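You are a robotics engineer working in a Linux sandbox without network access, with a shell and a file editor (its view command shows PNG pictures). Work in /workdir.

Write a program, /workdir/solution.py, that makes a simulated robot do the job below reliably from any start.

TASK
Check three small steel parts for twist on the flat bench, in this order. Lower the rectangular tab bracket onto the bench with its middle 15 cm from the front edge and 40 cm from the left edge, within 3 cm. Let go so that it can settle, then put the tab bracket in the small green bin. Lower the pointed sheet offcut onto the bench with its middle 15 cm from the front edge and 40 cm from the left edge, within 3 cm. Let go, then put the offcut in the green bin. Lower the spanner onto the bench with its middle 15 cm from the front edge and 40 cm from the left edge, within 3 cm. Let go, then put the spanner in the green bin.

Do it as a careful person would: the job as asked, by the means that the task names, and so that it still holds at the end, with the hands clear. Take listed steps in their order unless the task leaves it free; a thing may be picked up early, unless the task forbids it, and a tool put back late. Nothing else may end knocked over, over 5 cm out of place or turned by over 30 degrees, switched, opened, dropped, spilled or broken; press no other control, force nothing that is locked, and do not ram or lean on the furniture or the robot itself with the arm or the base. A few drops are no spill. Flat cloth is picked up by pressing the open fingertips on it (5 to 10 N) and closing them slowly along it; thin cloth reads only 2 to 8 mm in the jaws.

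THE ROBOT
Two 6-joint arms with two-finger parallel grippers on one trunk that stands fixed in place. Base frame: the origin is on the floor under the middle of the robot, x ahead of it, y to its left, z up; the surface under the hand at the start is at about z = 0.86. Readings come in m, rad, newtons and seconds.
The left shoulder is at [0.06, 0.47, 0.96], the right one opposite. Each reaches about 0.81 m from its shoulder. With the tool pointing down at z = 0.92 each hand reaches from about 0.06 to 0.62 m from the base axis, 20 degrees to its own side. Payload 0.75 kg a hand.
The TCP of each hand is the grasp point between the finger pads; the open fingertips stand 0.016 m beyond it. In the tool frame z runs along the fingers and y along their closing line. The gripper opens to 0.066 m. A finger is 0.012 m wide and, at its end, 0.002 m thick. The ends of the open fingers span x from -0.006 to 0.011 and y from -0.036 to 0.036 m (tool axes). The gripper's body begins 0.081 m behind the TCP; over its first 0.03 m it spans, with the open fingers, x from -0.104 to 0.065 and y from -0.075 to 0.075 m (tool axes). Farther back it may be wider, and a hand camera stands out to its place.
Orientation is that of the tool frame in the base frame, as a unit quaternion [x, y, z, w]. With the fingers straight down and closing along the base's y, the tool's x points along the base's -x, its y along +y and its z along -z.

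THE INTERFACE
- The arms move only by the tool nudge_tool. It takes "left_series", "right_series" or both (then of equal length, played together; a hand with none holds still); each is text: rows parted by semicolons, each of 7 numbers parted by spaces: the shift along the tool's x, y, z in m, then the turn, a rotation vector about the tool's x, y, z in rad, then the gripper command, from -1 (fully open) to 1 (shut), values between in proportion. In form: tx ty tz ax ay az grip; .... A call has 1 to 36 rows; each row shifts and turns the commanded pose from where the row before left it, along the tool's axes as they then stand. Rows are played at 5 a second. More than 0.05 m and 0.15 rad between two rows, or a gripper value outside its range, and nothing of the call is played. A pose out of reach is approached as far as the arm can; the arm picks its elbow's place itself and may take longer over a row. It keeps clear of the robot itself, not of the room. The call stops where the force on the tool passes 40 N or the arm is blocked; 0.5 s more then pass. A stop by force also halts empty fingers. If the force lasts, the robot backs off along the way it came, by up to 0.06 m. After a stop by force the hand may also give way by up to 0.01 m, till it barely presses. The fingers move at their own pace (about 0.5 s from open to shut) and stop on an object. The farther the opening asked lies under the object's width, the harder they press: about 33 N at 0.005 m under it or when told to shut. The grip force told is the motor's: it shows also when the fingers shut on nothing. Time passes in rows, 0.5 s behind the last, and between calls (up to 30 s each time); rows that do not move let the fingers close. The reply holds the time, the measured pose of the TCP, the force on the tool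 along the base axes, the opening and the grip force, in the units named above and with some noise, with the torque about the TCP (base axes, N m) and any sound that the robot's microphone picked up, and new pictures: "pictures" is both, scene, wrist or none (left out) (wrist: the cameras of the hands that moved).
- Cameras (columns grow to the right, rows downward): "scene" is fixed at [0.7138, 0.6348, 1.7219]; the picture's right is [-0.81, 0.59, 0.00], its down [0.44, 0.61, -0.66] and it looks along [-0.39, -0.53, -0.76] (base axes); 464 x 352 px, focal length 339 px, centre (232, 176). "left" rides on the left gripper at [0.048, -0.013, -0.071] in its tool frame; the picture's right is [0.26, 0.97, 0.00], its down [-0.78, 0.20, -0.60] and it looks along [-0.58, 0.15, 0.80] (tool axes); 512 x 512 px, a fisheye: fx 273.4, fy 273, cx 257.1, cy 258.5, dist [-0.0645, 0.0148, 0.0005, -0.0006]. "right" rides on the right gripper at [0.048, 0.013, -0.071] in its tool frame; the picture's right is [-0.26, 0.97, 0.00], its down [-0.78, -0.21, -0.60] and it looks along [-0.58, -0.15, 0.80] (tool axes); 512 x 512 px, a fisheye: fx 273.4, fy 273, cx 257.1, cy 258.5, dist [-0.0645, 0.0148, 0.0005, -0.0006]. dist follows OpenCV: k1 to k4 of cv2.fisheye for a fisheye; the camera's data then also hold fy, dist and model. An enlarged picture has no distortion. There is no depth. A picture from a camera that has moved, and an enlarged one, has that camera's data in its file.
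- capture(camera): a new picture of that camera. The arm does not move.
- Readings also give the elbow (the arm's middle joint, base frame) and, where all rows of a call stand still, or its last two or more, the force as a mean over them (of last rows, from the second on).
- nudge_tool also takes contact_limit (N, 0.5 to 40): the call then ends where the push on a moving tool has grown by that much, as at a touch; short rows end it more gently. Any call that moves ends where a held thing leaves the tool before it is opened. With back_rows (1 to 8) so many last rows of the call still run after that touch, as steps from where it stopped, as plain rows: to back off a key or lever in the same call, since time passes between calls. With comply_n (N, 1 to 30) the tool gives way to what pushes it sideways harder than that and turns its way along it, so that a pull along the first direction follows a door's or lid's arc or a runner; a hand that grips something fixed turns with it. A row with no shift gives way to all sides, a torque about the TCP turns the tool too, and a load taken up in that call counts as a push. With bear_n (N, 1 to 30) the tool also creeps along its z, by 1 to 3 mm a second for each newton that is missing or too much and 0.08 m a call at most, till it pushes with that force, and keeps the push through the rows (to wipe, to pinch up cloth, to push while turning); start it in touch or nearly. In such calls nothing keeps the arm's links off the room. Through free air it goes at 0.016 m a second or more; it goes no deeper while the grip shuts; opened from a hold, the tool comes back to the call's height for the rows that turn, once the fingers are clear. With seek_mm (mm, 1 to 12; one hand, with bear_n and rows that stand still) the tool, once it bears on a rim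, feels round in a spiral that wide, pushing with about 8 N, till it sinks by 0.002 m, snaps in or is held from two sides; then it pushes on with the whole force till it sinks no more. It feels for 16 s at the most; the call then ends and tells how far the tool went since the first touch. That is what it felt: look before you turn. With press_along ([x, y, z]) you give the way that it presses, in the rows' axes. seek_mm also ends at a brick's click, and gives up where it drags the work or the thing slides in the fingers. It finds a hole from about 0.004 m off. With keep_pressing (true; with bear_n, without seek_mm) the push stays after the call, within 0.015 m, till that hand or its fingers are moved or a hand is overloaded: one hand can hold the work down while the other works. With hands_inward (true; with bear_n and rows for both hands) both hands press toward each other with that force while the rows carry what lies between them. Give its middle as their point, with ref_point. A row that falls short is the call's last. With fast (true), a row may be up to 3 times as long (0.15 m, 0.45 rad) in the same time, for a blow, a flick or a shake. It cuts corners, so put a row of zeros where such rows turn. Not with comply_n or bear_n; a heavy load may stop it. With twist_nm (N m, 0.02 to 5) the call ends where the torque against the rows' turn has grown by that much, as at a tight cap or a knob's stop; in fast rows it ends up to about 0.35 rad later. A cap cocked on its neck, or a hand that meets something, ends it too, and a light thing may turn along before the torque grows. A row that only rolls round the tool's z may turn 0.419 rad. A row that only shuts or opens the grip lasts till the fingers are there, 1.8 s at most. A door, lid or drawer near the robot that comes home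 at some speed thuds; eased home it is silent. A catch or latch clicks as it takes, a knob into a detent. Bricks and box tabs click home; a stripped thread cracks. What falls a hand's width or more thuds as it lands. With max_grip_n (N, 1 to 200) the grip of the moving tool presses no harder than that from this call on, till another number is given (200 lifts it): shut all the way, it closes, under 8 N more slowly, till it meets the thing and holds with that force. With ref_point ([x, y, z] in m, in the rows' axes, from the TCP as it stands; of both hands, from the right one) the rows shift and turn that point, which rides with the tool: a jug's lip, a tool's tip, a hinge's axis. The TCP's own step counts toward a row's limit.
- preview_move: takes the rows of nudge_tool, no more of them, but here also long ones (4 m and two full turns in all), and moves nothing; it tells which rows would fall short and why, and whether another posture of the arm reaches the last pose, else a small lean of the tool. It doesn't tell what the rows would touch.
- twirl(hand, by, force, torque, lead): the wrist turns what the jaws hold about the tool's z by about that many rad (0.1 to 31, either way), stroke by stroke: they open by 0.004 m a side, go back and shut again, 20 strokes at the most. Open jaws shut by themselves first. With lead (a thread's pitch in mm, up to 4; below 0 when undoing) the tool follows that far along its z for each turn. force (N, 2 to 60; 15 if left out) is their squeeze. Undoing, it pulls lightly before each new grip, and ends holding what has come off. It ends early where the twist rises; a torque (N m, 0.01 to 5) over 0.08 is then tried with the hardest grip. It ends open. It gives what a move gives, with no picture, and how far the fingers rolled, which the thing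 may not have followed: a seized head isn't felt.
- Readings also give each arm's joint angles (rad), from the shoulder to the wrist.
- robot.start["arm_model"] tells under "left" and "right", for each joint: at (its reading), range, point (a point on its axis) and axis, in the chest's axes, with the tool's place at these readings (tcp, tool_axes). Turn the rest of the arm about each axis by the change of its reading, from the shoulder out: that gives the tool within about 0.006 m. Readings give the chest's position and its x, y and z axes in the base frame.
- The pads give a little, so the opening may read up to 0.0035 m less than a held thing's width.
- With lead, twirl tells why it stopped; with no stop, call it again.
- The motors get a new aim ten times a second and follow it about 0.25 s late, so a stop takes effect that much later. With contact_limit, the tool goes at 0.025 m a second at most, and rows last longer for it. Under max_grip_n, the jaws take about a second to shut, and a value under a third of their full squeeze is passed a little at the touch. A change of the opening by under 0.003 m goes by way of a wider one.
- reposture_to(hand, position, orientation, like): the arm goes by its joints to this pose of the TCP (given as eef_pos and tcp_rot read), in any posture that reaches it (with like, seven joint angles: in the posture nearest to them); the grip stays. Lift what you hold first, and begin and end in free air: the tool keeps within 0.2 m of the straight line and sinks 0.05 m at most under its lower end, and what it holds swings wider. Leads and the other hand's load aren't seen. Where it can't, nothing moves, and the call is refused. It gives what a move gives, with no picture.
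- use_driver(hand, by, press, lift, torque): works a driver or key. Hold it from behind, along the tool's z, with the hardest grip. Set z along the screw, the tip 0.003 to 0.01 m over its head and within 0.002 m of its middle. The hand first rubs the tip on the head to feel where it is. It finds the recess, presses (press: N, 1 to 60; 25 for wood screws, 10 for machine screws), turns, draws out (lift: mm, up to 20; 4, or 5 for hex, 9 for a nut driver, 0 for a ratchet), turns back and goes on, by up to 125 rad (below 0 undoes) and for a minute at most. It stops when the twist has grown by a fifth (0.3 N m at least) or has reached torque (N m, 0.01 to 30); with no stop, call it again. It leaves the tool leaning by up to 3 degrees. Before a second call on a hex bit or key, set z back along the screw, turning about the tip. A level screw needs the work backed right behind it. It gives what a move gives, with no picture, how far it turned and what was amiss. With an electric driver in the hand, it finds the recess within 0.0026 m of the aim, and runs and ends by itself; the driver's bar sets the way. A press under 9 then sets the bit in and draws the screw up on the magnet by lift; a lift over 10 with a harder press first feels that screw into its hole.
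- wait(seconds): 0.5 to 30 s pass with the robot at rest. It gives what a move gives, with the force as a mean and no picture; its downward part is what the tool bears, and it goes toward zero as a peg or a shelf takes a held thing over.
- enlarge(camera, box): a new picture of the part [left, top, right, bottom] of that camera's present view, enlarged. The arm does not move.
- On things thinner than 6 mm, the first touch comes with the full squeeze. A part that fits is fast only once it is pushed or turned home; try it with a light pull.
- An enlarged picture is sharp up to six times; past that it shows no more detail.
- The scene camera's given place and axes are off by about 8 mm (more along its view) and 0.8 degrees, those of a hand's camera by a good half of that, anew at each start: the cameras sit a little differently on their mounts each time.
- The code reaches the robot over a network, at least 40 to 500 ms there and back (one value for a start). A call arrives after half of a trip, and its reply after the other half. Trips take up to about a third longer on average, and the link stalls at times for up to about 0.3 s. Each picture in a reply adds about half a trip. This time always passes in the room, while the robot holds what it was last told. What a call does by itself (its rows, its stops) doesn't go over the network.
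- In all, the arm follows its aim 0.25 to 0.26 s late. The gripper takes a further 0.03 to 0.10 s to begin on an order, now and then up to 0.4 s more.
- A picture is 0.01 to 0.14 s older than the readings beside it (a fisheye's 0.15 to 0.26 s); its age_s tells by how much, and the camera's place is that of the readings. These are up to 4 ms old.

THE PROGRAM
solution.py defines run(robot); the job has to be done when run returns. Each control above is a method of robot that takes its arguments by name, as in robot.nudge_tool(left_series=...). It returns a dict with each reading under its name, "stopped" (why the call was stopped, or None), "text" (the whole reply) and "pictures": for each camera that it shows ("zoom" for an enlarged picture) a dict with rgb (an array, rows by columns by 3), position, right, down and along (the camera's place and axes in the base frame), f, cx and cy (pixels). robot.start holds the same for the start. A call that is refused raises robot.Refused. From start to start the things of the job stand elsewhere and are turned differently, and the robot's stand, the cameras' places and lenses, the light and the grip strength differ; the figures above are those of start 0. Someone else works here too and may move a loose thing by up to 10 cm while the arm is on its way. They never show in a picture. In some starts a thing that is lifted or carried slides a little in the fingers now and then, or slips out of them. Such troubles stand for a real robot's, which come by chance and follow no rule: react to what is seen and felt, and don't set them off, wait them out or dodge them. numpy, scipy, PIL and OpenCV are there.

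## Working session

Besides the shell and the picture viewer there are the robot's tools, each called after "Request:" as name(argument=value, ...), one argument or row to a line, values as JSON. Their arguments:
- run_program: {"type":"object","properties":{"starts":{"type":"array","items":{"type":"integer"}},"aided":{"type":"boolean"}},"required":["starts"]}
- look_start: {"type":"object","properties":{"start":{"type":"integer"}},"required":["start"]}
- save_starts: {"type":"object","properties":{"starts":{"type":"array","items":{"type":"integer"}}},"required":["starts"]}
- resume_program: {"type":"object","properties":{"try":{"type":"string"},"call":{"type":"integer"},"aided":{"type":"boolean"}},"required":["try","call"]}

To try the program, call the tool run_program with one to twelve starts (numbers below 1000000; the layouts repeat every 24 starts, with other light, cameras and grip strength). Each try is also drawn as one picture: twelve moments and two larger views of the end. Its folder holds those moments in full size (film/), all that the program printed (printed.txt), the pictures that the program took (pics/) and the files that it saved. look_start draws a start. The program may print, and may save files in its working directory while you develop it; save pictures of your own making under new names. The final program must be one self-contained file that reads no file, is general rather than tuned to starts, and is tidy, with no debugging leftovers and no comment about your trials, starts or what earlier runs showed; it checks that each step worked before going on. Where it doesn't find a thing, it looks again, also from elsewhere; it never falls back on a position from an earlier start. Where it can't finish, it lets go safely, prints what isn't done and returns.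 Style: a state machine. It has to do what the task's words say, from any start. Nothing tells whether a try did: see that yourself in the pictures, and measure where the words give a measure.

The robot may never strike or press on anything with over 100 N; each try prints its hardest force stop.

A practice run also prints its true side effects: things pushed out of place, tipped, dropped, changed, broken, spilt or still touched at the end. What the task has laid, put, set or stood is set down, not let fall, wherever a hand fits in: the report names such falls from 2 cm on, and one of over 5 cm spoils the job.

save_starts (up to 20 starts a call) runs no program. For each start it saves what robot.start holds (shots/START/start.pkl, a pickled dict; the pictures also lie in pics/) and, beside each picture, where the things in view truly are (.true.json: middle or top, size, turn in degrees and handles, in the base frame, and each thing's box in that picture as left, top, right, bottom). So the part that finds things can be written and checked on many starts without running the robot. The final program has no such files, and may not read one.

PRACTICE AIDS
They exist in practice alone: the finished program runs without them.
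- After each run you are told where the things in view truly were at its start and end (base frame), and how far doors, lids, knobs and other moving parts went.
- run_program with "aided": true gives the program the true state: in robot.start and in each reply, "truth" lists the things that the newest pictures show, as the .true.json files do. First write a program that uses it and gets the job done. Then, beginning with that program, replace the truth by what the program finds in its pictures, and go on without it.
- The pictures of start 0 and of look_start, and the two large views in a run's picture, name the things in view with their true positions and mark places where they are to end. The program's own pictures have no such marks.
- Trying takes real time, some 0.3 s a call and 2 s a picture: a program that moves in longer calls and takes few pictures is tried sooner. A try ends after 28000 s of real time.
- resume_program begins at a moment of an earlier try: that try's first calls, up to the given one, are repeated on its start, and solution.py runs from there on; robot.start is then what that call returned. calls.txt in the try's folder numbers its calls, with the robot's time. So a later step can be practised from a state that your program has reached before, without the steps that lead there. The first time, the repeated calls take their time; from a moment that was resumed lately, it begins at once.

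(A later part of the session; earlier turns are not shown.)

View /workdir/view/m_scene_0.png

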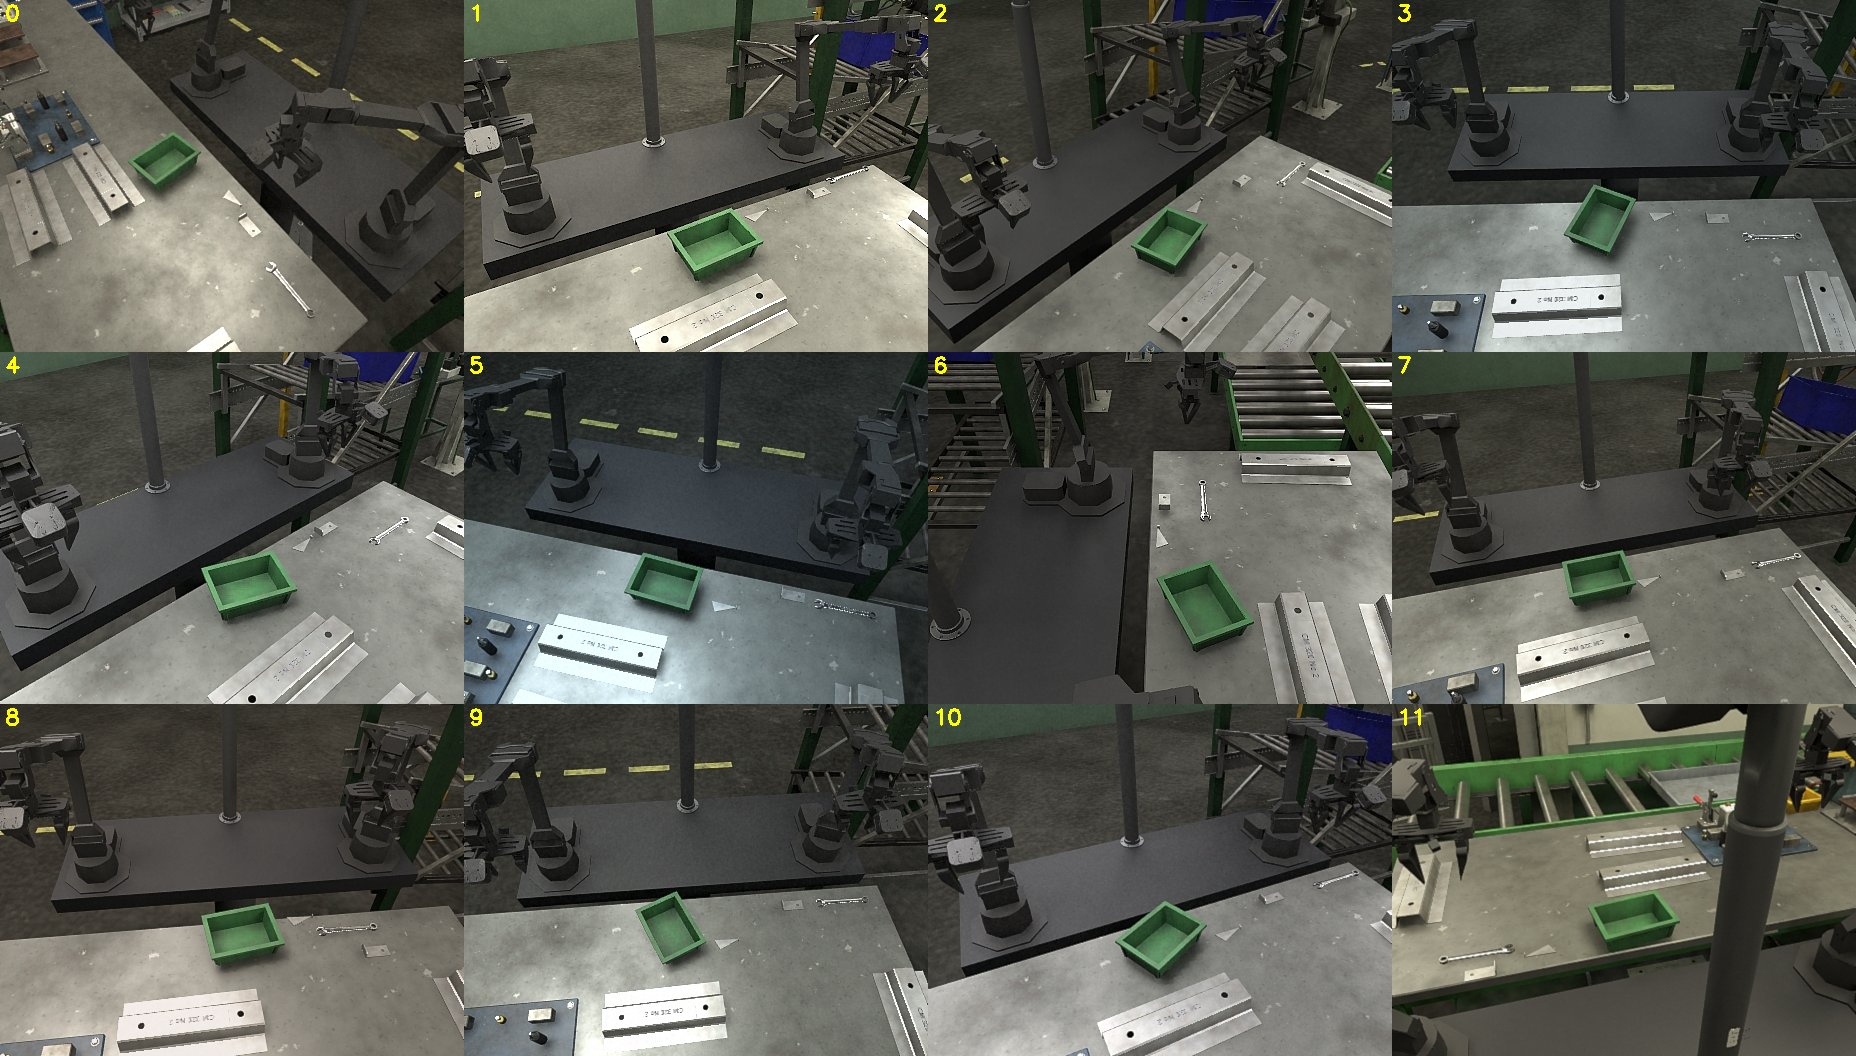

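View /workdir/view/m_left_0.png

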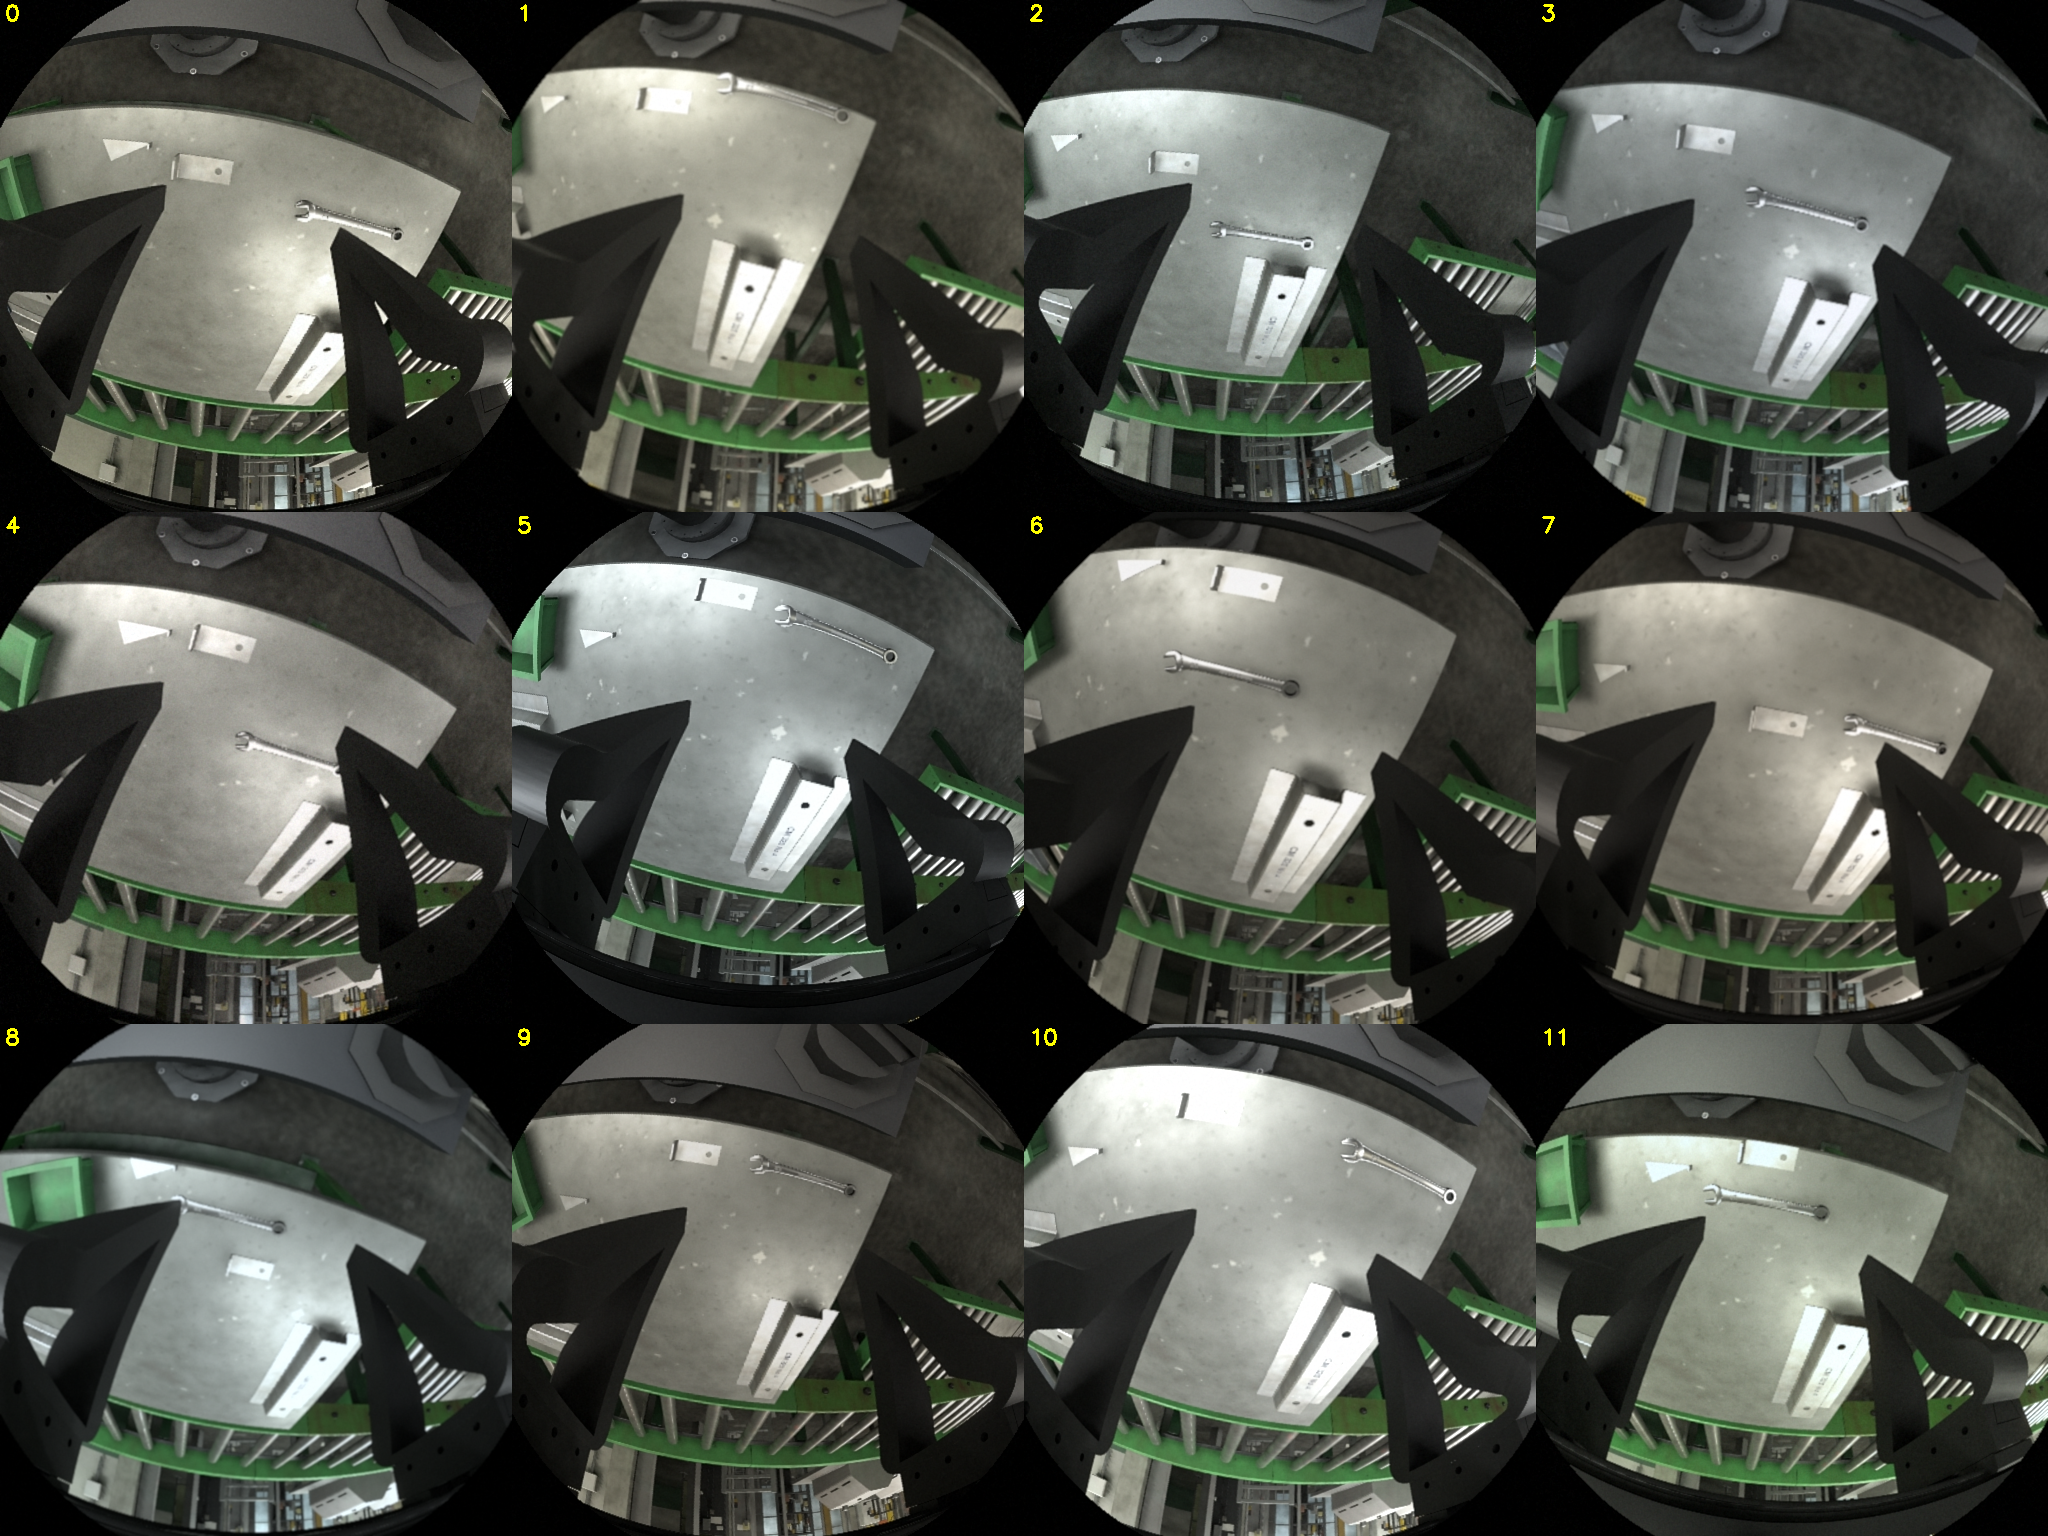

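```bash
cd /workdir; mkdir -p dev; cat > dev/base.py <<'EOF'
import numpy as np, cv2, pickle, math
from scipy.spatial.transform import Rotation as Rot
np.set_printoptions(precision=4, suppress=True, linewidth=160)
LOG=[]
def log(tag,r):
    LOG.append((tag,r))
def dump():
    pickle.dump(LOG,open('log.pkl','wb'))
def down(yaw=0.0, lean=0.0):
    R0=np.diag([-1.,1.,-1.])
    return Rot.from_euler('z',yaw).as_matrix()@Rot.from_euler('y',-lean).as_matrix()@R0
class Arm:
    def __init__(s,robot,side):
        s.robot=robot; s.side=side; s.r=robot.start
        s.p,s.R=s.meas(); s.g=-1.0
    def meas(s):
        return np.array(s.r[s.side+'_eef_pos']), Rot.from_quat(s.r[s.side+'_tcp_rot']).as_matrix()
    def rows(s,p,R,g,step=0.03,turn=0.12,hold=0):
        rv=Rot.from_matrix(s.R.T@R).as_rotvec()
        n=max(1,int(math.ceil(max(np.linalg.norm(p-s.p)/step,np.linalg.norm(rv)/turn))))
        out=[]; Rc=s.R.copy(); d=(p-s.p)/n; dR=Rot.from_rotvec(rv/n).as_matrix()
        for i in range(n):
            out.append(list(Rc.T@d)+list(rv/n)+[g]); Rc=Rc@dR
        out+= [[0]*6+[g]]*hold
        return out
    def go(s,p=None,R=None,g=None,step=0.03,turn=0.12,hold=0,tag='',**kw):
        p=s.p if p is None else np.array(p,float); R=s.R if R is None else R; g=s.g if g is None else g
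        rows=s.rows(p,R,g,step,turn,hold)
        while rows:
            part,rows=rows[:36],rows[36:]
            k=dict(kw)
            if rows: k.pop('pictures',None)
            s.r=s.robot.nudge_tool(**{s.side+'_series':'; '.join(' '.join('%.5f'%v for v in r) for r in part)},**k)
        s.p,s.R,s.g=p,R,g
        s.show(tag); log(tag,s.r)
        return s.r
    def show(s,tag=''):
        mp,mR=s.meas()
        print(tag,'t',s.r['time'],'cmd',s.p,'err mm',np.round((mp-s.p)*1e3,1),'rot',np.round(np.degrees(Rot.from_matrix(mR@s.R.T).as_rotvec()),1),'F',s.r[s.side+'_contact_force'],'w',s.r[s.side+'_gripper_width'],s.r[s.side+'_grip_force'],s.r['stopped'])
EOF
cat > dev/e1.py <<'EOF'
def run(robot):
    log('start',robot.start)
    T={t['name']:t for t in robot.start['truth']} if isinstance(robot.start['truth'],list) else robot.start['truth']
    print(robot.start['truth'])
    a=Arm(robot,'left')
    for k in range(3): a.go(hold=1,tag='zero')
    print(a.r['text'])
    for name,xy in (('bracket',(0.365,0.232)),('offcut',(0.352,0.123)),('spanner',(0.396,0.441))):
        a.go([xy[0],xy[1],0.96],down(-np.pi/2),tag=name,pictures='both',hold=2)
        r=robot.enlarge(camera='left',box=[150,70,370,290]); log('zoom',r)
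        a.go([xy[0],xy[1],0.91],down(-np.pi/2),tag=name,pictures='wrist',hold=2)
        r=robot.enlarge(camera='left',box=[150,100,370,320]); log('zoom',r)
        a.go([xy[0],xy[1],0.96],tag='up')
    print(r['text'])
    print({k:(v if k!='rgb' else v.shape) for k,v in r['pictures']['zoom'].items()})
    a.go([0.36,0.15,1.03],down(-1.0),tag='bin',pictures='both',hold=2)
    a.go([0.40,0.02,1.03],down(-1.0,0.3),tag='bin',pictures='both',hold=2)
    r=robot.enlarge(camera='scene',box=[110,60,260,210]); log('zoom',r)
    for lean in (0,0.2,0.4,0.5,0.6):
        p=np.array([0.449,-0.111,0.885])
        R=down(-0.98,lean)
        row=list(a.R.T@(p-a.p))+list(Rot.from_matrix(a.R.T@R).as_rotvec())+[-1]
        r=robot.preview_move(left_series=' '.join('%.4f'%v for v in row))
        print(lean,r)
    dump()
EOF
cat dev/base.py dev/e1.py > solution.py
```

```text
(no output)
```

Request:
run_program(
  starts=[0],
  aided=true,
)

```text
start 0: the program ran to its end; ended at 27 s after 26 calls; force stops 0; side effects: none; picture: runs/003_start0/film.png
truly, at the start (base frame, m): steel tab bracket middle [0.365, 0.232, 0.871], turned -90.0 degrees; steel work bench middle [0.65, -0.6, 0.43], turned -90.0 degrees; small green bin middle [0.449, -0.111, 0.89], turned -169.0 degrees; steel offcut middle [0.352, 0.123, 0.866], turned -90.0 degrees; spanner middle [0.396, 0.441, 0.864], turned -90.0 degrees
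truly, at the end (base frame, m): steel tab bracket middle [0.405, 0.159, 0.871], turned -84.0 degrees; steel work bench middle [0.65, -0.6, 0.43], turned -90.0 degrees; small green bin middle [0.449, -0.111, 0.89], turned -169.0 degrees; steel offcut middle [0.352, 0.123, 0.866], turned -90.0 degrees; spanner middle [0.396, 0.441, 0.864], turned -90.0 degrees; steel cross member middle [0.65, -0.189, 0.879], turned -88.0 degrees
, 'yaw': -88.0, 'tilt': 0, 'foot_top_z': [0.86, 0.897]}], 'pictures': {}}
0.5 {'stopped': None, 'text': 'left hand would fall short: row 1 (row 1: the arm is stretched; short by 0.011 m and 0.017 rad; no clear posture reaches the last pose from here; it does with the tool turned by [-0.122, -0.471, 0.175] rad about the base axes)', 'left hand would fall short': 'row 1 (row 1: the arm is stretched; short by 0.011 m and 0.017 rad; no clear posture reaches the last pose from here; it does with the tool turned by [-0.122, -0.471, 0.175] rad about the base axes)', 'truth': [{'name': 'steel tab bracket', 'centre': [0.405, 0.159, 0.871], 'size': [0.07, 0.032, 0.022], 'yaw': -84.0, 'tilt': 0, 'foot_top_z': [0.86, 0.882]}, {'name': 'steel work bench', 'centre': [0.65, -0.6, 0.43], 'size': [2.42, 0.72, 0.86], 'yaw': -90.0, 'tilt': 0, 'foot_top_z': [0.0, 0.86]}, {'name': 'small green bin', 'centre': [0.449, -0.111, 0.89], 'size': [0.19, 0.14, 0.06], 'yaw': -169.0, 'tilt': 0, 'foot_top_z': [0.86, 0.92]}, {'name': 'steel offcut', 'centre': [0.352, 0.123, 0.866], 'size': [0.075, 0.031, 0.012], 'yaw': -90.0, 'tilt': 0, 'foot_top_z': [0.86, 0.872]}, {'name': 'spanner', 'centre': [0.396, 0.441, 0.864], 'size': [0.174, 0.03, 0.009], 'yaw': -90.0, 'tilt': 1, 'foot_top_z': [0.858, 0.869], 'handles': [[0.395, 0.44, 0.864]]}, {'name': 'steel cross member', 'centre':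 [0.65, -0.189, 0.879], 'size': [0.32, 0.15, 0.038], 'yaw': -88.0, 'tilt': 0, 'foot_top_z': [0.86, 0.897]}], 'pictures': {}}
0.6 {'stopped': None, 'text': 'every row is in reach', 'every row is in reach': '', 'truth': [{'name': 'steel tab bracket', 'centre': [0.405, 0.159, 0.871], 'size': [0.07, 0.032, 0.022], 'yaw': -84.0, 'tilt': 0, 'foot_top_z': [0.86, 0.882]}, {'name': 'steel work bench', 'centre': [0.65, -0.6, 0.43], 'size': [2.42, 0.72, 0.86], 'yaw': -90.0, 'tilt': 0, 'foot_top_z': [0.0, 0.86]}, {'name': 'small green bin', 'centre': [0.449, -0.111, 0.89], 'size': [0.19, 0.14, 0.06], 'yaw': -169.0, 'tilt': 0, 'foot_top_z': [0.86, 0.92]}, {'name': 'steel offcut', 'centre': [0.352, 0.123, 0.866], 'size': [0.075, 0.031, 0.012], 'yaw': -90.0, 'tilt': 0, 'foot_top_z': [0.86, 0.872]}, {'name': 'spanner', 'centre': [0.396, 0.441, 0.864], 'size': [0.174, 0.03, 0.009], 'yaw': -90.0, 'tilt': 1, 'foot_top_z': [0.858, 0.869], 'handles': [[0.395, 0.44, 0.864]]}, {'name': 'steel cross member', 'centre': [0.65, -0.189, 0.879], 'size': [0.32, 0.15, 0.038], 'yaw': -88.0, 'tilt': 0, 'foot_top_z': [0.86, 0.897]}], 'pictures': {}}
```

```bash
cd /workdir; ls runs/003_start0 runs/003_start0/pics | head -70; cut -c1-260 runs/003_start0/printed.txt
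```

```text
runs/003_start0:
calls.txt
film
film.png
log.pkl
pics
printed.txt
solution.py

runs/003_start0/pics:
000_left.json
000_left.png
000_right.json
000_right.png
000_scene.json
000_scene.png
004_left.json
004_left.png
004_scene.json
004_scene.png
005_zoom.json
005_zoom.png
006_left.json
006_left.png
007_zoom.json
007_zoom.png
009_left.json
009_left.png
009_scene.json
009_scene.png
010_zoom.json
010_zoom.png
011_left.json
011_left.png
012_zoom.json
012_zoom.png
014_left.json
014_left.png
014_scene.json
014_scene.png
015_zoom.json
015_zoom.png
016_left.json
016_left.png
017_zoom.json
017_zoom.png
019_left.json
019_left.png
019_scene.json
019_scene.png
020_left.json
020_left.png
020_scene.json
020_scene.png
021_zoom.json
021_zoom.png
[{'name': 'steel tab bracket', 'centre': [0.365, 0.232, 0.871], 'size': [0.07, 0.032, 0.022], 'yaw': -90.0, 'tilt': 0, 'foot_top_z': [0.86, 0.882]}, {'name': 'steel work bench', 'centre': [0.65, -0.6, 0.43], 'size': [2.42, 0.72, 0.86], 'yaw': -90.0, 'tilt': 0,
zero t 1.0 cmd [0.303  0.2886 1.1084] err mm [0.1 0.  0.1] rot [0. 0. 0.] F [-0.9, 0.4, -0.4] w 0.066 0.1 None
zero t 2.0 cmd [0.303  0.2886 1.1084] err mm [0.1 0.  0.1] rot [0. 0. 0.] F [-0.6, 0.4, -0.7] w 0.066 0.1 None
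zero t 3.0 cmd [0.303  0.2886 1.1084] err mm [0.1 0.  0.2] rot [0. 0. 0.] F [-1.1, 0.6, -0.3] w 0.066 0.0 None
time: 3.0
left_eef_pos: [0.3031, 0.2886, 1.1086]
left_tcp_rot: [0.0, 1.0, 0.002, -0.003]
left_contact_force: [-1.1, 0.6, -0.3]
left_mean force: [-0.79, 0.4, -0.82]
left_torque: [0.01, 0.09, -0.02]
left_gripper_width: 0.066
left_grip_force: 0.0
left_joint angles: [0.641, -0.171, 0.0, 1.599, 0.002, 1.719, 0.639]
left_elbow: [0.0659, 0.4649, 1.2657]
right_eef_pos: [0.3004, -0.4696, 1.1582]
right_tcp_rot: [0.002, 1.0, 0.001, -0.003]
right_contact_force: [-0.8, 1.1, -1.8]
right_mean force: [-1.24, 0.65, -0.83]
right_torque: [-0.11, 0.04, -0.03]
right_gripper_width: 0.066
right_grip_force: 0.0
right_joint angles: [-0.002, -0.337, 0.0, 1.585, 0.003, 1.901, 0.002]
right_elbow: [0.0169, -0.4699, 1.263]
left joints allow a turn about the tool's z of: [3.665, -2.269]
chest position: [-0.0001, 0.0, 0.9601]
chest axes: [[1.0, 0.0, 0.0], [0.0, 1.0, 0.0], [0.0, 0.0, 1.0]]
bracket t 6.8 cmd [0.365 0.232 0.96 ] err mm [ 1.  -0.7  6.4] rot [-0.2 -0.6  0.3] F [-0.6, 1.7, 4.9] w 0.066 0.0 None
bracket t 8.5 cmd [0.365 0.232 0.91 ] err mm [ 1.7 -1.9  6.4] rot [-0.4 -0.7  0.2] F [1.0, -0.5, 7.6] w 0.066 0.2 None
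up t 9.7 cmd [0.365 0.232 0.96 ] err mm [ -0.8  -0.3 -13.5] rot [1.1 1.2 0.2] F [2.0, 0.1, -8.4] w 0.066 0.0 None
offcut t 11.5 cmd [0.352 0.123 0.96 ] err mm [2.5 2.9 0.2] rot [-0.1 -0.2 -0. ] F [-11.3, 14.8, -3.9] w 0.066 0.0 None
offcut t 13.2 cmd [0.352 0.123 0.91 ] err mm [ 1.5 -1.5  4.1] rot [-0.3 -0.5  0.1] F [3.1, -1.6, 6.6] w 0.066 0.1 None
up t 14.4 cmd [0.352 0.123 0.96 ] err mm [ -0.5   1.5 -18.4] rot [1.7 1.1 0.2] F [1.4, -0.3, -8.7] w 0.066 0.1 None
spanner t 17.6 cmd [0.396 0.441 0.96 ] err mm [-0.4 -0.9 -8.5] rot [-0.2  1.2 -0. ] F [15.7, -1.6, 1.0] w 0.066 0.2 None
spanner t 19.2 cmd [0.396 0.441 0.91 ] err mm [ 0.9 -1.3  3.8] rot [-0.4 -0.7 -0. ] F [1.0, -0.6, 5.5] w 0.066 0.2 None
up t 20.4 cmd [0.396 0.441 0.96 ] err mm [ -4.2   0.5 -10.1] rot [-0.2  1.4 -0. ] F [1.1, -1.0, -8.8] w 0.066 0.1 None
1.84 times; it has an f, cx and cy of its own
{'position': array([0.3825, 0.4889, 0.9846]), 'right': array([0.9667, 0.2557, 0.0106]), 'down': array([ 0.1974, -0.7713,  0.605 ]), 'along': array([ 0.1629, -0.5828, -0.7961]), 'f': 503.6, 'cx': 247.8, 'cy': 379.0, 'age_s': 0.177, 'rgb': (512, 512, 3)}
bin t 23.7 cmd [0.36 0.15 1.03] err mm [-1.3  3.5  1.1] rot [-0.2 -0.  -0.2] F [-10.7, 13.5, -7.3] w 0.066 0.0 None
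bin t 25.8 cmd [0.4  0.02 1.03] err mm [-1.2  1.6  1.3] rot [ 0.5 -0.1 -0. ] F [-13.4, 18.5, -6.1] w 0.066 0.0 None
0 {'stopped': None, 'text': 'left hand would fall short: row 1 (row 1: the arm is stretched; short by 0.141 m and 0.209 rad; no clear posture reaches the last pose from here)', 'left hand would fall short': 'row 1 (row 1: the arm is stretched; short by 0.141 m
0.2 {'stopped': None, 'text': 'left hand would fall short: row 1 (row 1: the arm is stretched; short by 0.118 m and 0.052 rad; no clear posture reaches the last pose from here)', 'left hand would fall short': 'row 1 (row 1: the arm is stretched; short by 0.118
0.4 {'stopped': None, 'text': 'left hand would fall short: row 1 (row 1: the arm is stretched; short by 0.066 m and 0.035 rad; no clear posture reaches the last pose from here; it does with the tool turned by [-0.436, -0.297, 0.0] rad about the base axes)', 'l
0.5 {'stopped': None, 'text': 'left hand would fall short: row 1 (row 1: the arm is stretched; short by 0.011 m and 0.017 rad; no clear posture reaches the last pose from here; it does with the tool turned by [-0.122, -0.471, 0.175] rad about the base axes)', 
0.6 {'stopped': None, 'text': 'every row is in reach', 'every row is in reach': '', 'truth': [{'name': 'steel tab bracket', 'centre': [0.405, 0.159, 0.871], 'size': [0.07, 0.032, 0.022], 'yaw': -84.0, 'tilt': 0, 'foot_top_z': [0.86, 0.882]}, {'name': 'steel wo
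```

View /workdir/runs/003_start0/film.png

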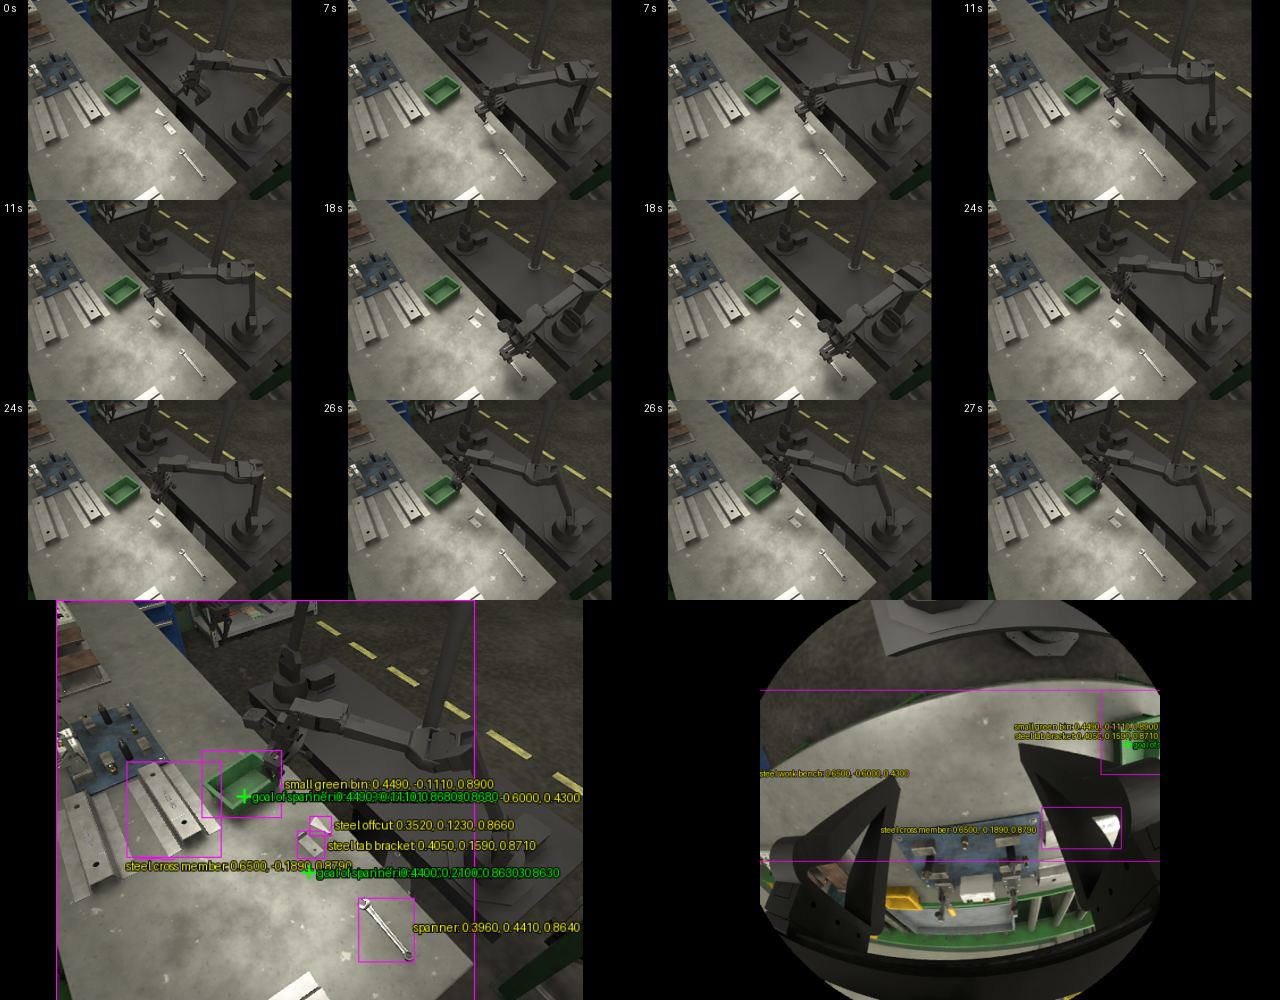

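```bash
cd /workdir; cat > dev/mont.py <<'EOF'
import sys,cv2,numpy as np,glob
def mont(ims,cols,size=None):
    h=max(i.shape[0] for i in ims); w=max(i.shape[1] for i in ims)
    out=np.zeros((h*((len(ims)+cols-1)//cols),w*cols,3),np.uint8)
    for k,i in enumerate(ims):
        if i.ndim==2: i=cv2.cvtColor(i,cv2.COLOR_GRAY2BGR)
        out[k//cols*h:k//cols*h+i.shape[0],k%cols*w:k%cols*w+i.shape[1]]=i
    if size: out=cv2.resize(out,None,fx=size,fy=size,interpolation=cv2.INTER_AREA)
    return out
if __name__=='__main__':
    out,cols,sc=sys.argv[1],int(sys.argv[2]),float(sys.argv[3])
    ims=[]
    for f in sys.argv[4:]:
        im=cv2.imread(f); cv2.putText(im,f.split('/')[-1][:-4],(3,16),0,0.55,(0,255,255),1); ims.append(im)
    cv2.imwrite(out,mont(ims,cols,sc))
EOF
P=runs/003_start0/pics; python3 dev/mont.py view/a.png 4 0.9 $P/004_left.png $P/005_zoom.png $P/006_left.png $P/007_zoom.png $P/009_left.png $P/010_zoom.png $P/011_left.png $P/012_zoom.png $P/014_left.png $P/016_left.png $P/020_left.png $P/021_zoom.png
```

```text
(no output)
```

View /workdir/view/a.png

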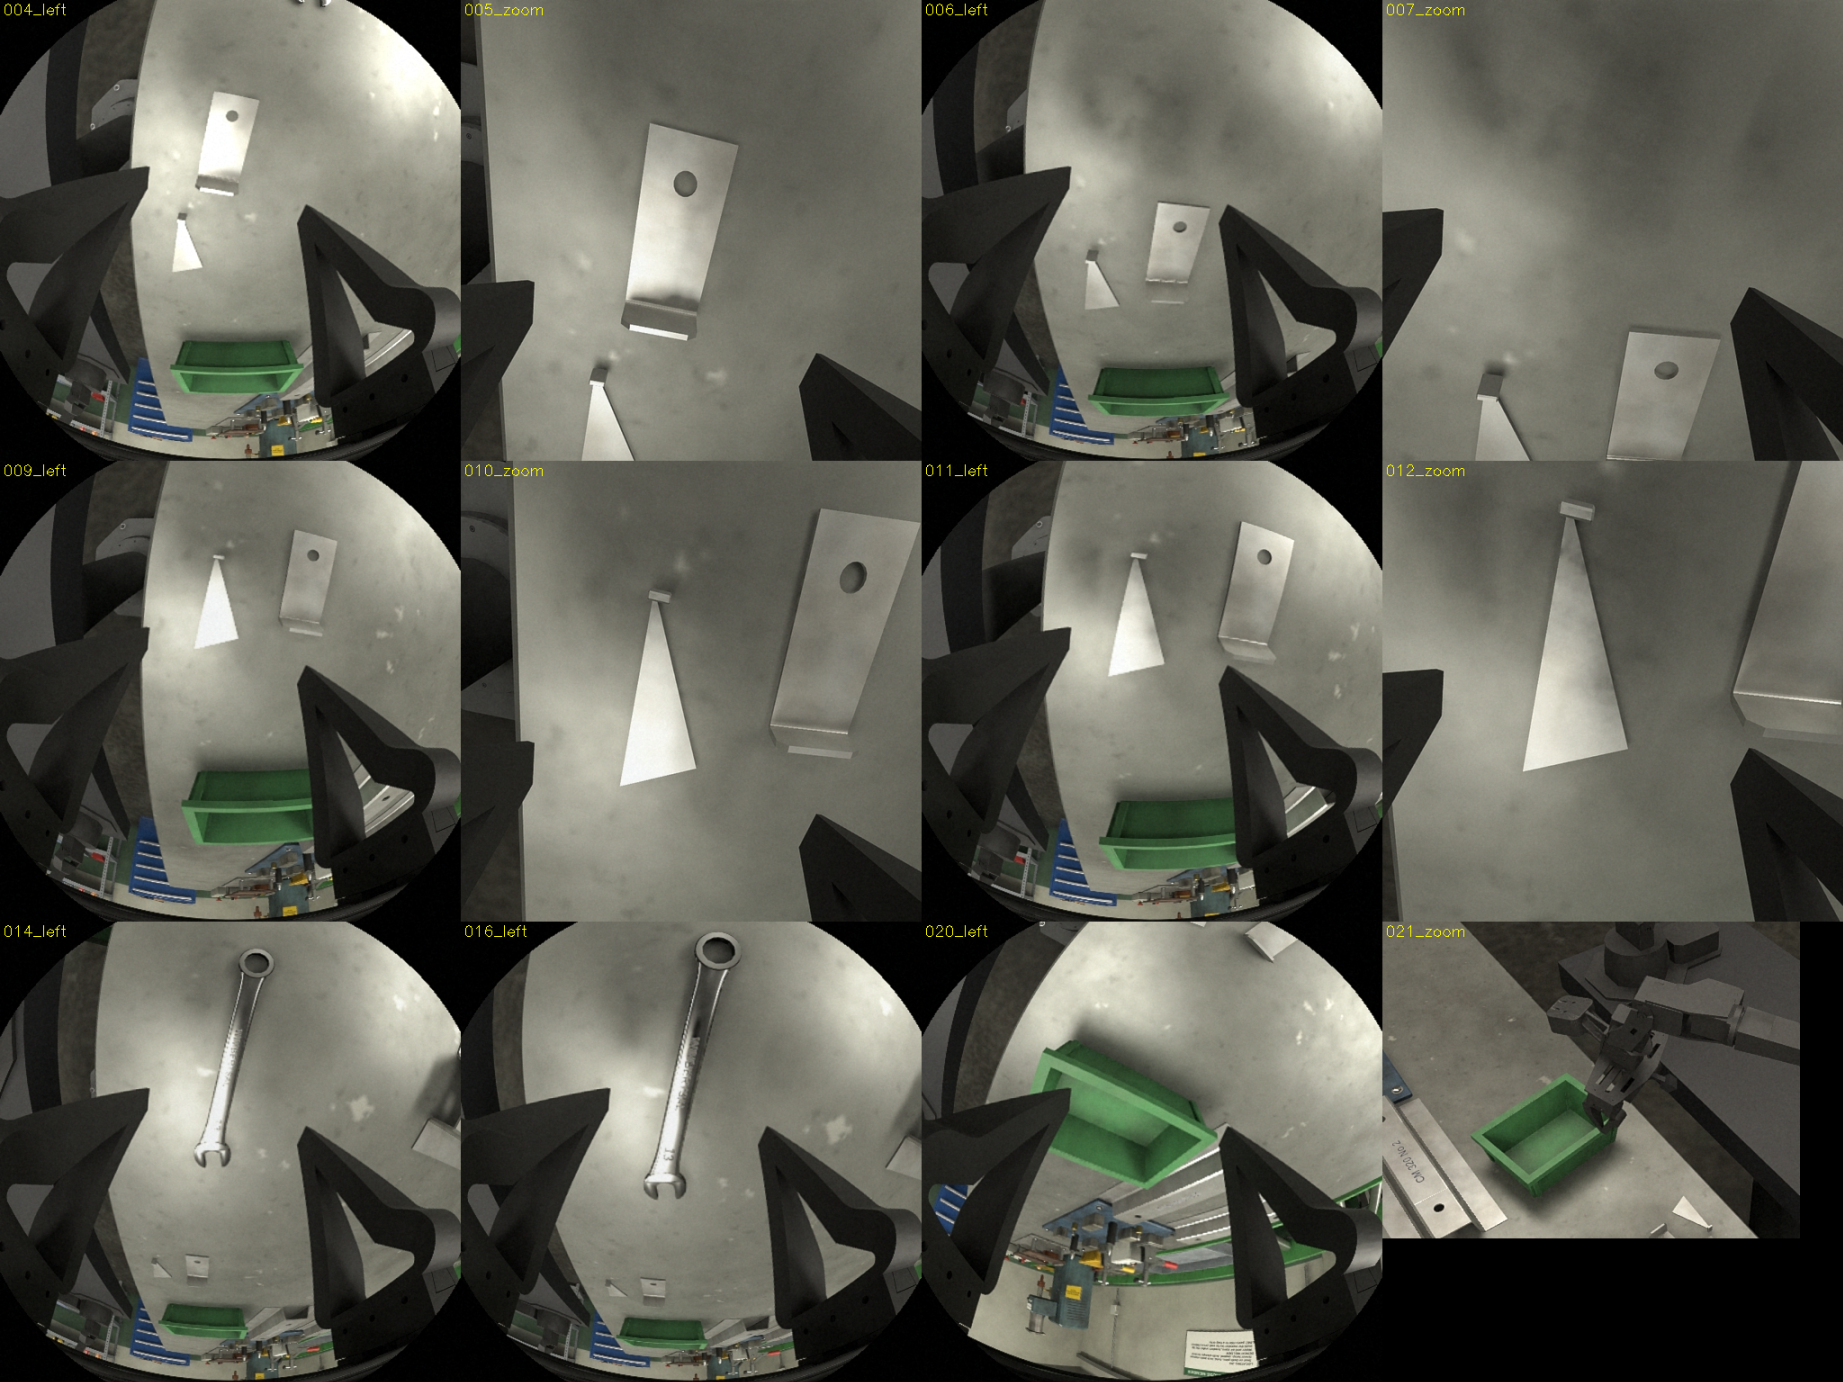

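```bash
cd /workdir; cat > dev/boxfit.py <<'EOF'
import numpy as np, json, pickle, itertools
from scipy.spatial.transform import Rotation as Rot
from scipy.optimize import least_squares
np.set_printoptions(precision=4, suppress=True, linewidth=160)
def camR(p): 
    M=np.array([p['right'],p['down'],p['along']]).T
    u,_,v=np.linalg.svd(M); return u@v
def proj(p,R,t,X):
    c=(X-t)@R
    if p.get('model')=='fisheye':
        r=np.hypot(c[...,0],c[...,1]); th=np.arctan2(r,c[...,2]); k=p['dist']; t2=th*th
        d=th*(1+t2*(k[0]+t2*(k[1]+t2*(k[2]+t2*k[3]))))/np.maximum(r,1e-9)
        return np.stack([p['cx']+p['f']*d*c[...,0],p['cy']+p['fy']*d*c[...,1]],-1)
    return np.stack([p['cx']+p['f']*c[...,0]/c[...,2],p['cy']+p['f']*c[...,1]/c[...,2]],-1)
def corners(th):
    s=np.array(list(itertools.product([-.5,.5],repeat=3)))*th['size']
    return s@Rot.from_euler('z',th['yaw'],degrees=True).as_matrix().T+th['centre']
def fit(p,things):
    R0=camR(p); t0=np.array(p['position'])
    things=[t for t in things if 'box' in t and 'size' in t and 'bench' not in t['name']]
    def res(x):
        R=Rot.from_rotvec(x[:3]).as_matrix()@R0; out=[]
        for th in things:
            u=proj(p,R,t0+x[3:],corners(th)); out+=list(np.r_[u.min(0),u.max(0)]-th['box'])
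        return np.r_[out,x[:3]/0.2,x[3:]/0.05]
    s=least_squares(res,np.zeros(6),loss='soft_l1')
    return s.x,res(s.x)[:-6],res(np.zeros(6))[:-6]
if __name__=='__main__':
    for i in range(12):
        s=pickle.load(open(f'shots/{i}/start.pkl','rb'))
        for cam in ('left','scene'):
            t=json.load(open(f'shots/{i}/pics/000_{cam}.true.json'))['things']
            x,r,r0=fit(s[cam] if cam in s else s['pictures'][cam],t)
            print(i,cam,np.round(np.degrees(x[:3]),1),np.round(x[3:]*1e3,1),'rms %.2f was %.2f'%(r.std(),np.sqrt((r0**2).mean())),len(r), np.round(r,1) if i<1 else '')
EOF
python3 dev/boxfit.py; python3 -c "
import pickle
L=pickle.load(open('runs/003_start0/log.pkl','rb'))
for tag,r in L[4:8]: print(tag,list(r['pictures']),[(t['name'],t['centre'],t.get('box')) for t in r['truth']])
print(L[4][1].keys())
"; cat runs/003_start0/calls.txt | cut -c1-150 | head
```

```text
0 left [ 0.6 -3.  -0.8] [-11.6 -10.7  -6.5] rms 7.32 was 8.78 16 [ 2.  -1.7  2.1  0.7  0.3 -0.7  0.8 28.9 -0.6  3.5 -1.7 -1.6 -3.7 -3.7 -0.3  2.9]
0 scene [ 3.3  3.  -1. ] [ 73.7 -37.6  20.6] rms 1.98 was 5.02 16 [-0.3 -0.3  0.2  0.2  0.8 -0.7  0.7  3.9 -2.9 -1.1  0.1  4.3 -2.9 -2.9  0.8  0.4]
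1 left [-5.8 -2.8  0.2] [-16.3  26.4  -6.3] rms 8.42 was 12.81 20 
1 scene [-3.1 -5.5  2.8] [ 31.    2.  201.6] rms 24.48 was 34.00 20 
2 left [-1.  -6.3 -4.5] [-26.7  49.  -15.4] rms 7.08 was 12.07 16 
2 scene [ 2.5  3.2 -0.6] [ 70.5 -51.4 -65.8] rms 1.81 was 6.30 16 
3 left [-1.6 -2.3  1.4] [-13.5  -7.1  -5.6] rms 8.12 was 11.37 16 
3 scene [-0.3  5.4  1.2] [120.5  15.  -47.3] rms 0.83 was 4.98 16 
4 left [-0.7 -7.   7.3] [-16.1   0.5  -2.3] rms 7.68 was 22.08 16 
4 scene [ 1.9  4.7 -0.4] [ 63.8 -38.8 -58.2] rms 1.99 was 2.90 16 
5 left [-0.2  0.   2.3] [ 10.9 -14.6  13.8] rms 12.88 was 19.22 16 
5 scene [-0.3  6.2 -1. ] [ 98.8   7.8 -50.9] rms 1.72 was 4.50 16 
6 left [-8.9 -5.   1.8] [-21.6  30.1 -27.7] rms 8.55 was 16.03 20 
6 scene [2.1 1.5 0.1] [ 22.2 -44.2 -38.7] rms 1.87 was 3.88 20 
7 left [ 0.   6.6 -1.4] [ 34.5 -12.5  18.3] rms 10.40 was 13.59 16 
7 scene [ 0.8  1.2 -0.1] [ 35.9  -6.7 -14.4] rms 1.58 was 4.14 16 
8 left [ 4.  -2.9  4.7] [-10.  -48.9  -7.3] rms 3.83 was 7.89 16 
8 scene [1.9 0.8 0.9] [ 45.  -17.9  -8.8] rms 1.04 was 5.57 16 
9 left [ 2.6 -0.3  0.8] [-1.  -5.7  8.3] rms 10.92 was 12.09 16 
9 scene [ 1.  -0.4  1.2] [-1.7  1.  12.1] rms 1.34 was 3.29 16 
10 left [-3.4 -0.8  2. ] [-6.9  9.1  2.3] rms 9.42 was 14.65 20 
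10 scene [-7.  -9.6  5.8] [-15.9  90.9 298.6] rms 26.94 was 35.38 20 
11 left [ 2.  -1.9 -1.6] [-28.7  -6.5   7.4] rms 8.48 was 12.37 16 
11 scene [ 1.  -1.7 -0.5] [-20.7  -0.8 -17.8] rms 2.02 was 2.94 16 
bracket ['scene', 'left'] [('steel tab bracket', [0.365, 0.232, 0.871], None), ('steel work bench', [0.65, -0.6, 0.43], None), ('small green bin', [0.449, -0.111, 0.89], None), ('steel offcut', [0.352, 0.123, 0.866], None), ('spanner', [0.396, 0.441, 0.864], None)]
zoom ['zoom'] [('steel tab bracket', [0.365, 0.232, 0.871], None), ('steel work bench', [0.65, -0.6, 0.43], None), ('small green bin', [0.449, -0.111, 0.89], None), ('steel offcut', [0.352, 0.123, 0.866], None), ('spanner', [0.396, 0.441, 0.864], None)]
bracket ['left'] [('steel tab bracket', [0.405, 0.159, 0.871], None), ('steel work bench', [0.65, -0.6, 0.43], None), ('small green bin', [0.449, -0.111, 0.89], None), ('steel offcut', [0.352, 0.123, 0.866], None), ('spanner', [0.396, 0.441, 0.864], None)]
zoom ['zoom'] [('steel tab bracket', [0.405, 0.159, 0.871], None), ('steel work bench', [0.65, -0.6, 0.43], None), ('small green bin', [0.449, -0.111, 0.89], None), ('steel offcut', [0.352, 0.123, 0.866], None), ('spanner', [0.396, 0.441, 0.864], None)]
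dict_keys(['stopped', 'text', 'time', 'left_eef_pos', 'left_tcp_rot', 'left_contact_force', 'left_mean force', 'left_torque', 'left_gripper_width', 'left_grip_force', 'left_joint angles', 'left_elbow', 'right_eef_pos', 'right_tcp_rot', 'right_contact_force', 'right_mean force', 'right_torque', 'right_gripper_width', 'right_grip_force', 'right_joint angles', 'right_elbow', "left joints allow a turn about the tool's z of", 'chest position', 'chest axes', 'truth', 'pictures'])
1 1.0 s nudge_tool
2 2.0 s nudge_tool
3 3.0 s nudge_tool
4 6.8 s nudge_tool
5 7.0 s enlarge
6 8.5 s nudge_tool
7 8.6 s enlarge
8 9.7 s nudge_tool
9 11.5 s nudge_tool
10 11.7 s enlarge
```

```bash
cd /workdir; cat >> dev/base.py <<'EOF'
def camR(p): 
    M=np.array([p['right'],p['down'],p['along']]).T
    u,_,v=np.linalg.svd(M); return u@v
def proj(p,X,R=None,t=None):
    R=camR(p) if R is None else R; t=p['position'] if t is None else t
    c=(np.asarray(X)-t)@R
    if p.get('model')=='fisheye':
        r=np.hypot(c[...,0],c[...,1]); th=np.arctan2(r,c[...,2]); k=p['dist']; t2=th*th
        d=th*(1+t2*(k[0]+t2*(k[1]+t2*(k[2]+t2*k[3]))))/np.maximum(r,1e-9)
        return np.stack([p['cx']+p['f']*d*c[...,0],p['cy']+p['fy']*d*c[...,1]],-1)
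    return np.stack([p['cx']+p['f']*c[...,0]/c[...,2],p['cy']+p['f']*c[...,1]/c[...,2]],-1)
def truth(r,name):
    return [t for t in r['truth'] if name in t['name']][0]
def zoom_at(robot,cam,p,X,rad,tag):
    u=proj(p,X); h=max(20,rad/np.linalg.norm(np.array(X)-p['position'])*p['f'])
    H,W=p['rgb'].shape[:2]
    b=[int(max(0,u[0]-h)),int(max(0,u[1]-h)),int(min(W,u[0]+h)),int(min(H,u[1]+h))]
    r=robot.enlarge(camera=cam,box=b); log(tag,r); return r
EOF
cat > dev/e2.py <<'EOF'
def run(robot):
    log('start',robot.start)
    a=Arm(robot,'left'); b=Arm(robot,'right')
    sc=robot.start['pictures']['scene']
    for n,rad in (('bracket',0.06),('offcut',0.06),('spanner',0.11),('bin',0.15)):
        zoom_at(robot,'scene',sc,truth(robot.start,n)['centre'],rad,'sz_'+n)
    for g in (-0.5,0,0.5,1,-1):
        a.go(g=g,tag='grip',pictures='wrist',hold=3)
    for name,rad in (('bracket',0.055),('offcut',0.055),('spanner',0.11)):
        for yaw,lean,off in ((-90,0,0.0),(-90,0,0.07),(0,0,0.07),(90,0,0.07),(0,0,-0.0)):
            c=np.array(truth(a.r,name)['centre']); y=np.radians(yaw)
            p=c-off*np.array([np.cos(y),np.sin(y),0]); p[2]=0.93
            a.go(p,down(y,lean),tag=name,pictures='wrist',hold=2)
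            c=np.array(truth(a.r,name)['centre'])
            zoom_at(robot,'left',a.r['pictures']['left'],c,rad,'z_'+name)
    a.go([0.35,0.35,1.1],down(0),tag='home',pictures='wrist',hold=2)
    c=np.array(truth(a.r,'bin')['centre'])
    for yaw,off,z in ((90,0.06,1.03),(45,0.03,1.0),(0,0.05,1.0),(65,0.0,0.96)):
        y=np.radians(yaw); p=c-off*np.array([np.cos(y),np.sin(y),0]); p[2]=z
        b.go(p,down(y,0),tag='bin',pictures='both',hold=2)
    zoom_at(robot,'scene',sc,p+[0,0,0.05],0.18,'sz_hand')
    dump()
EOF
cat dev/base.py dev/e2.py > solution.py
```

```text
(no output)
```

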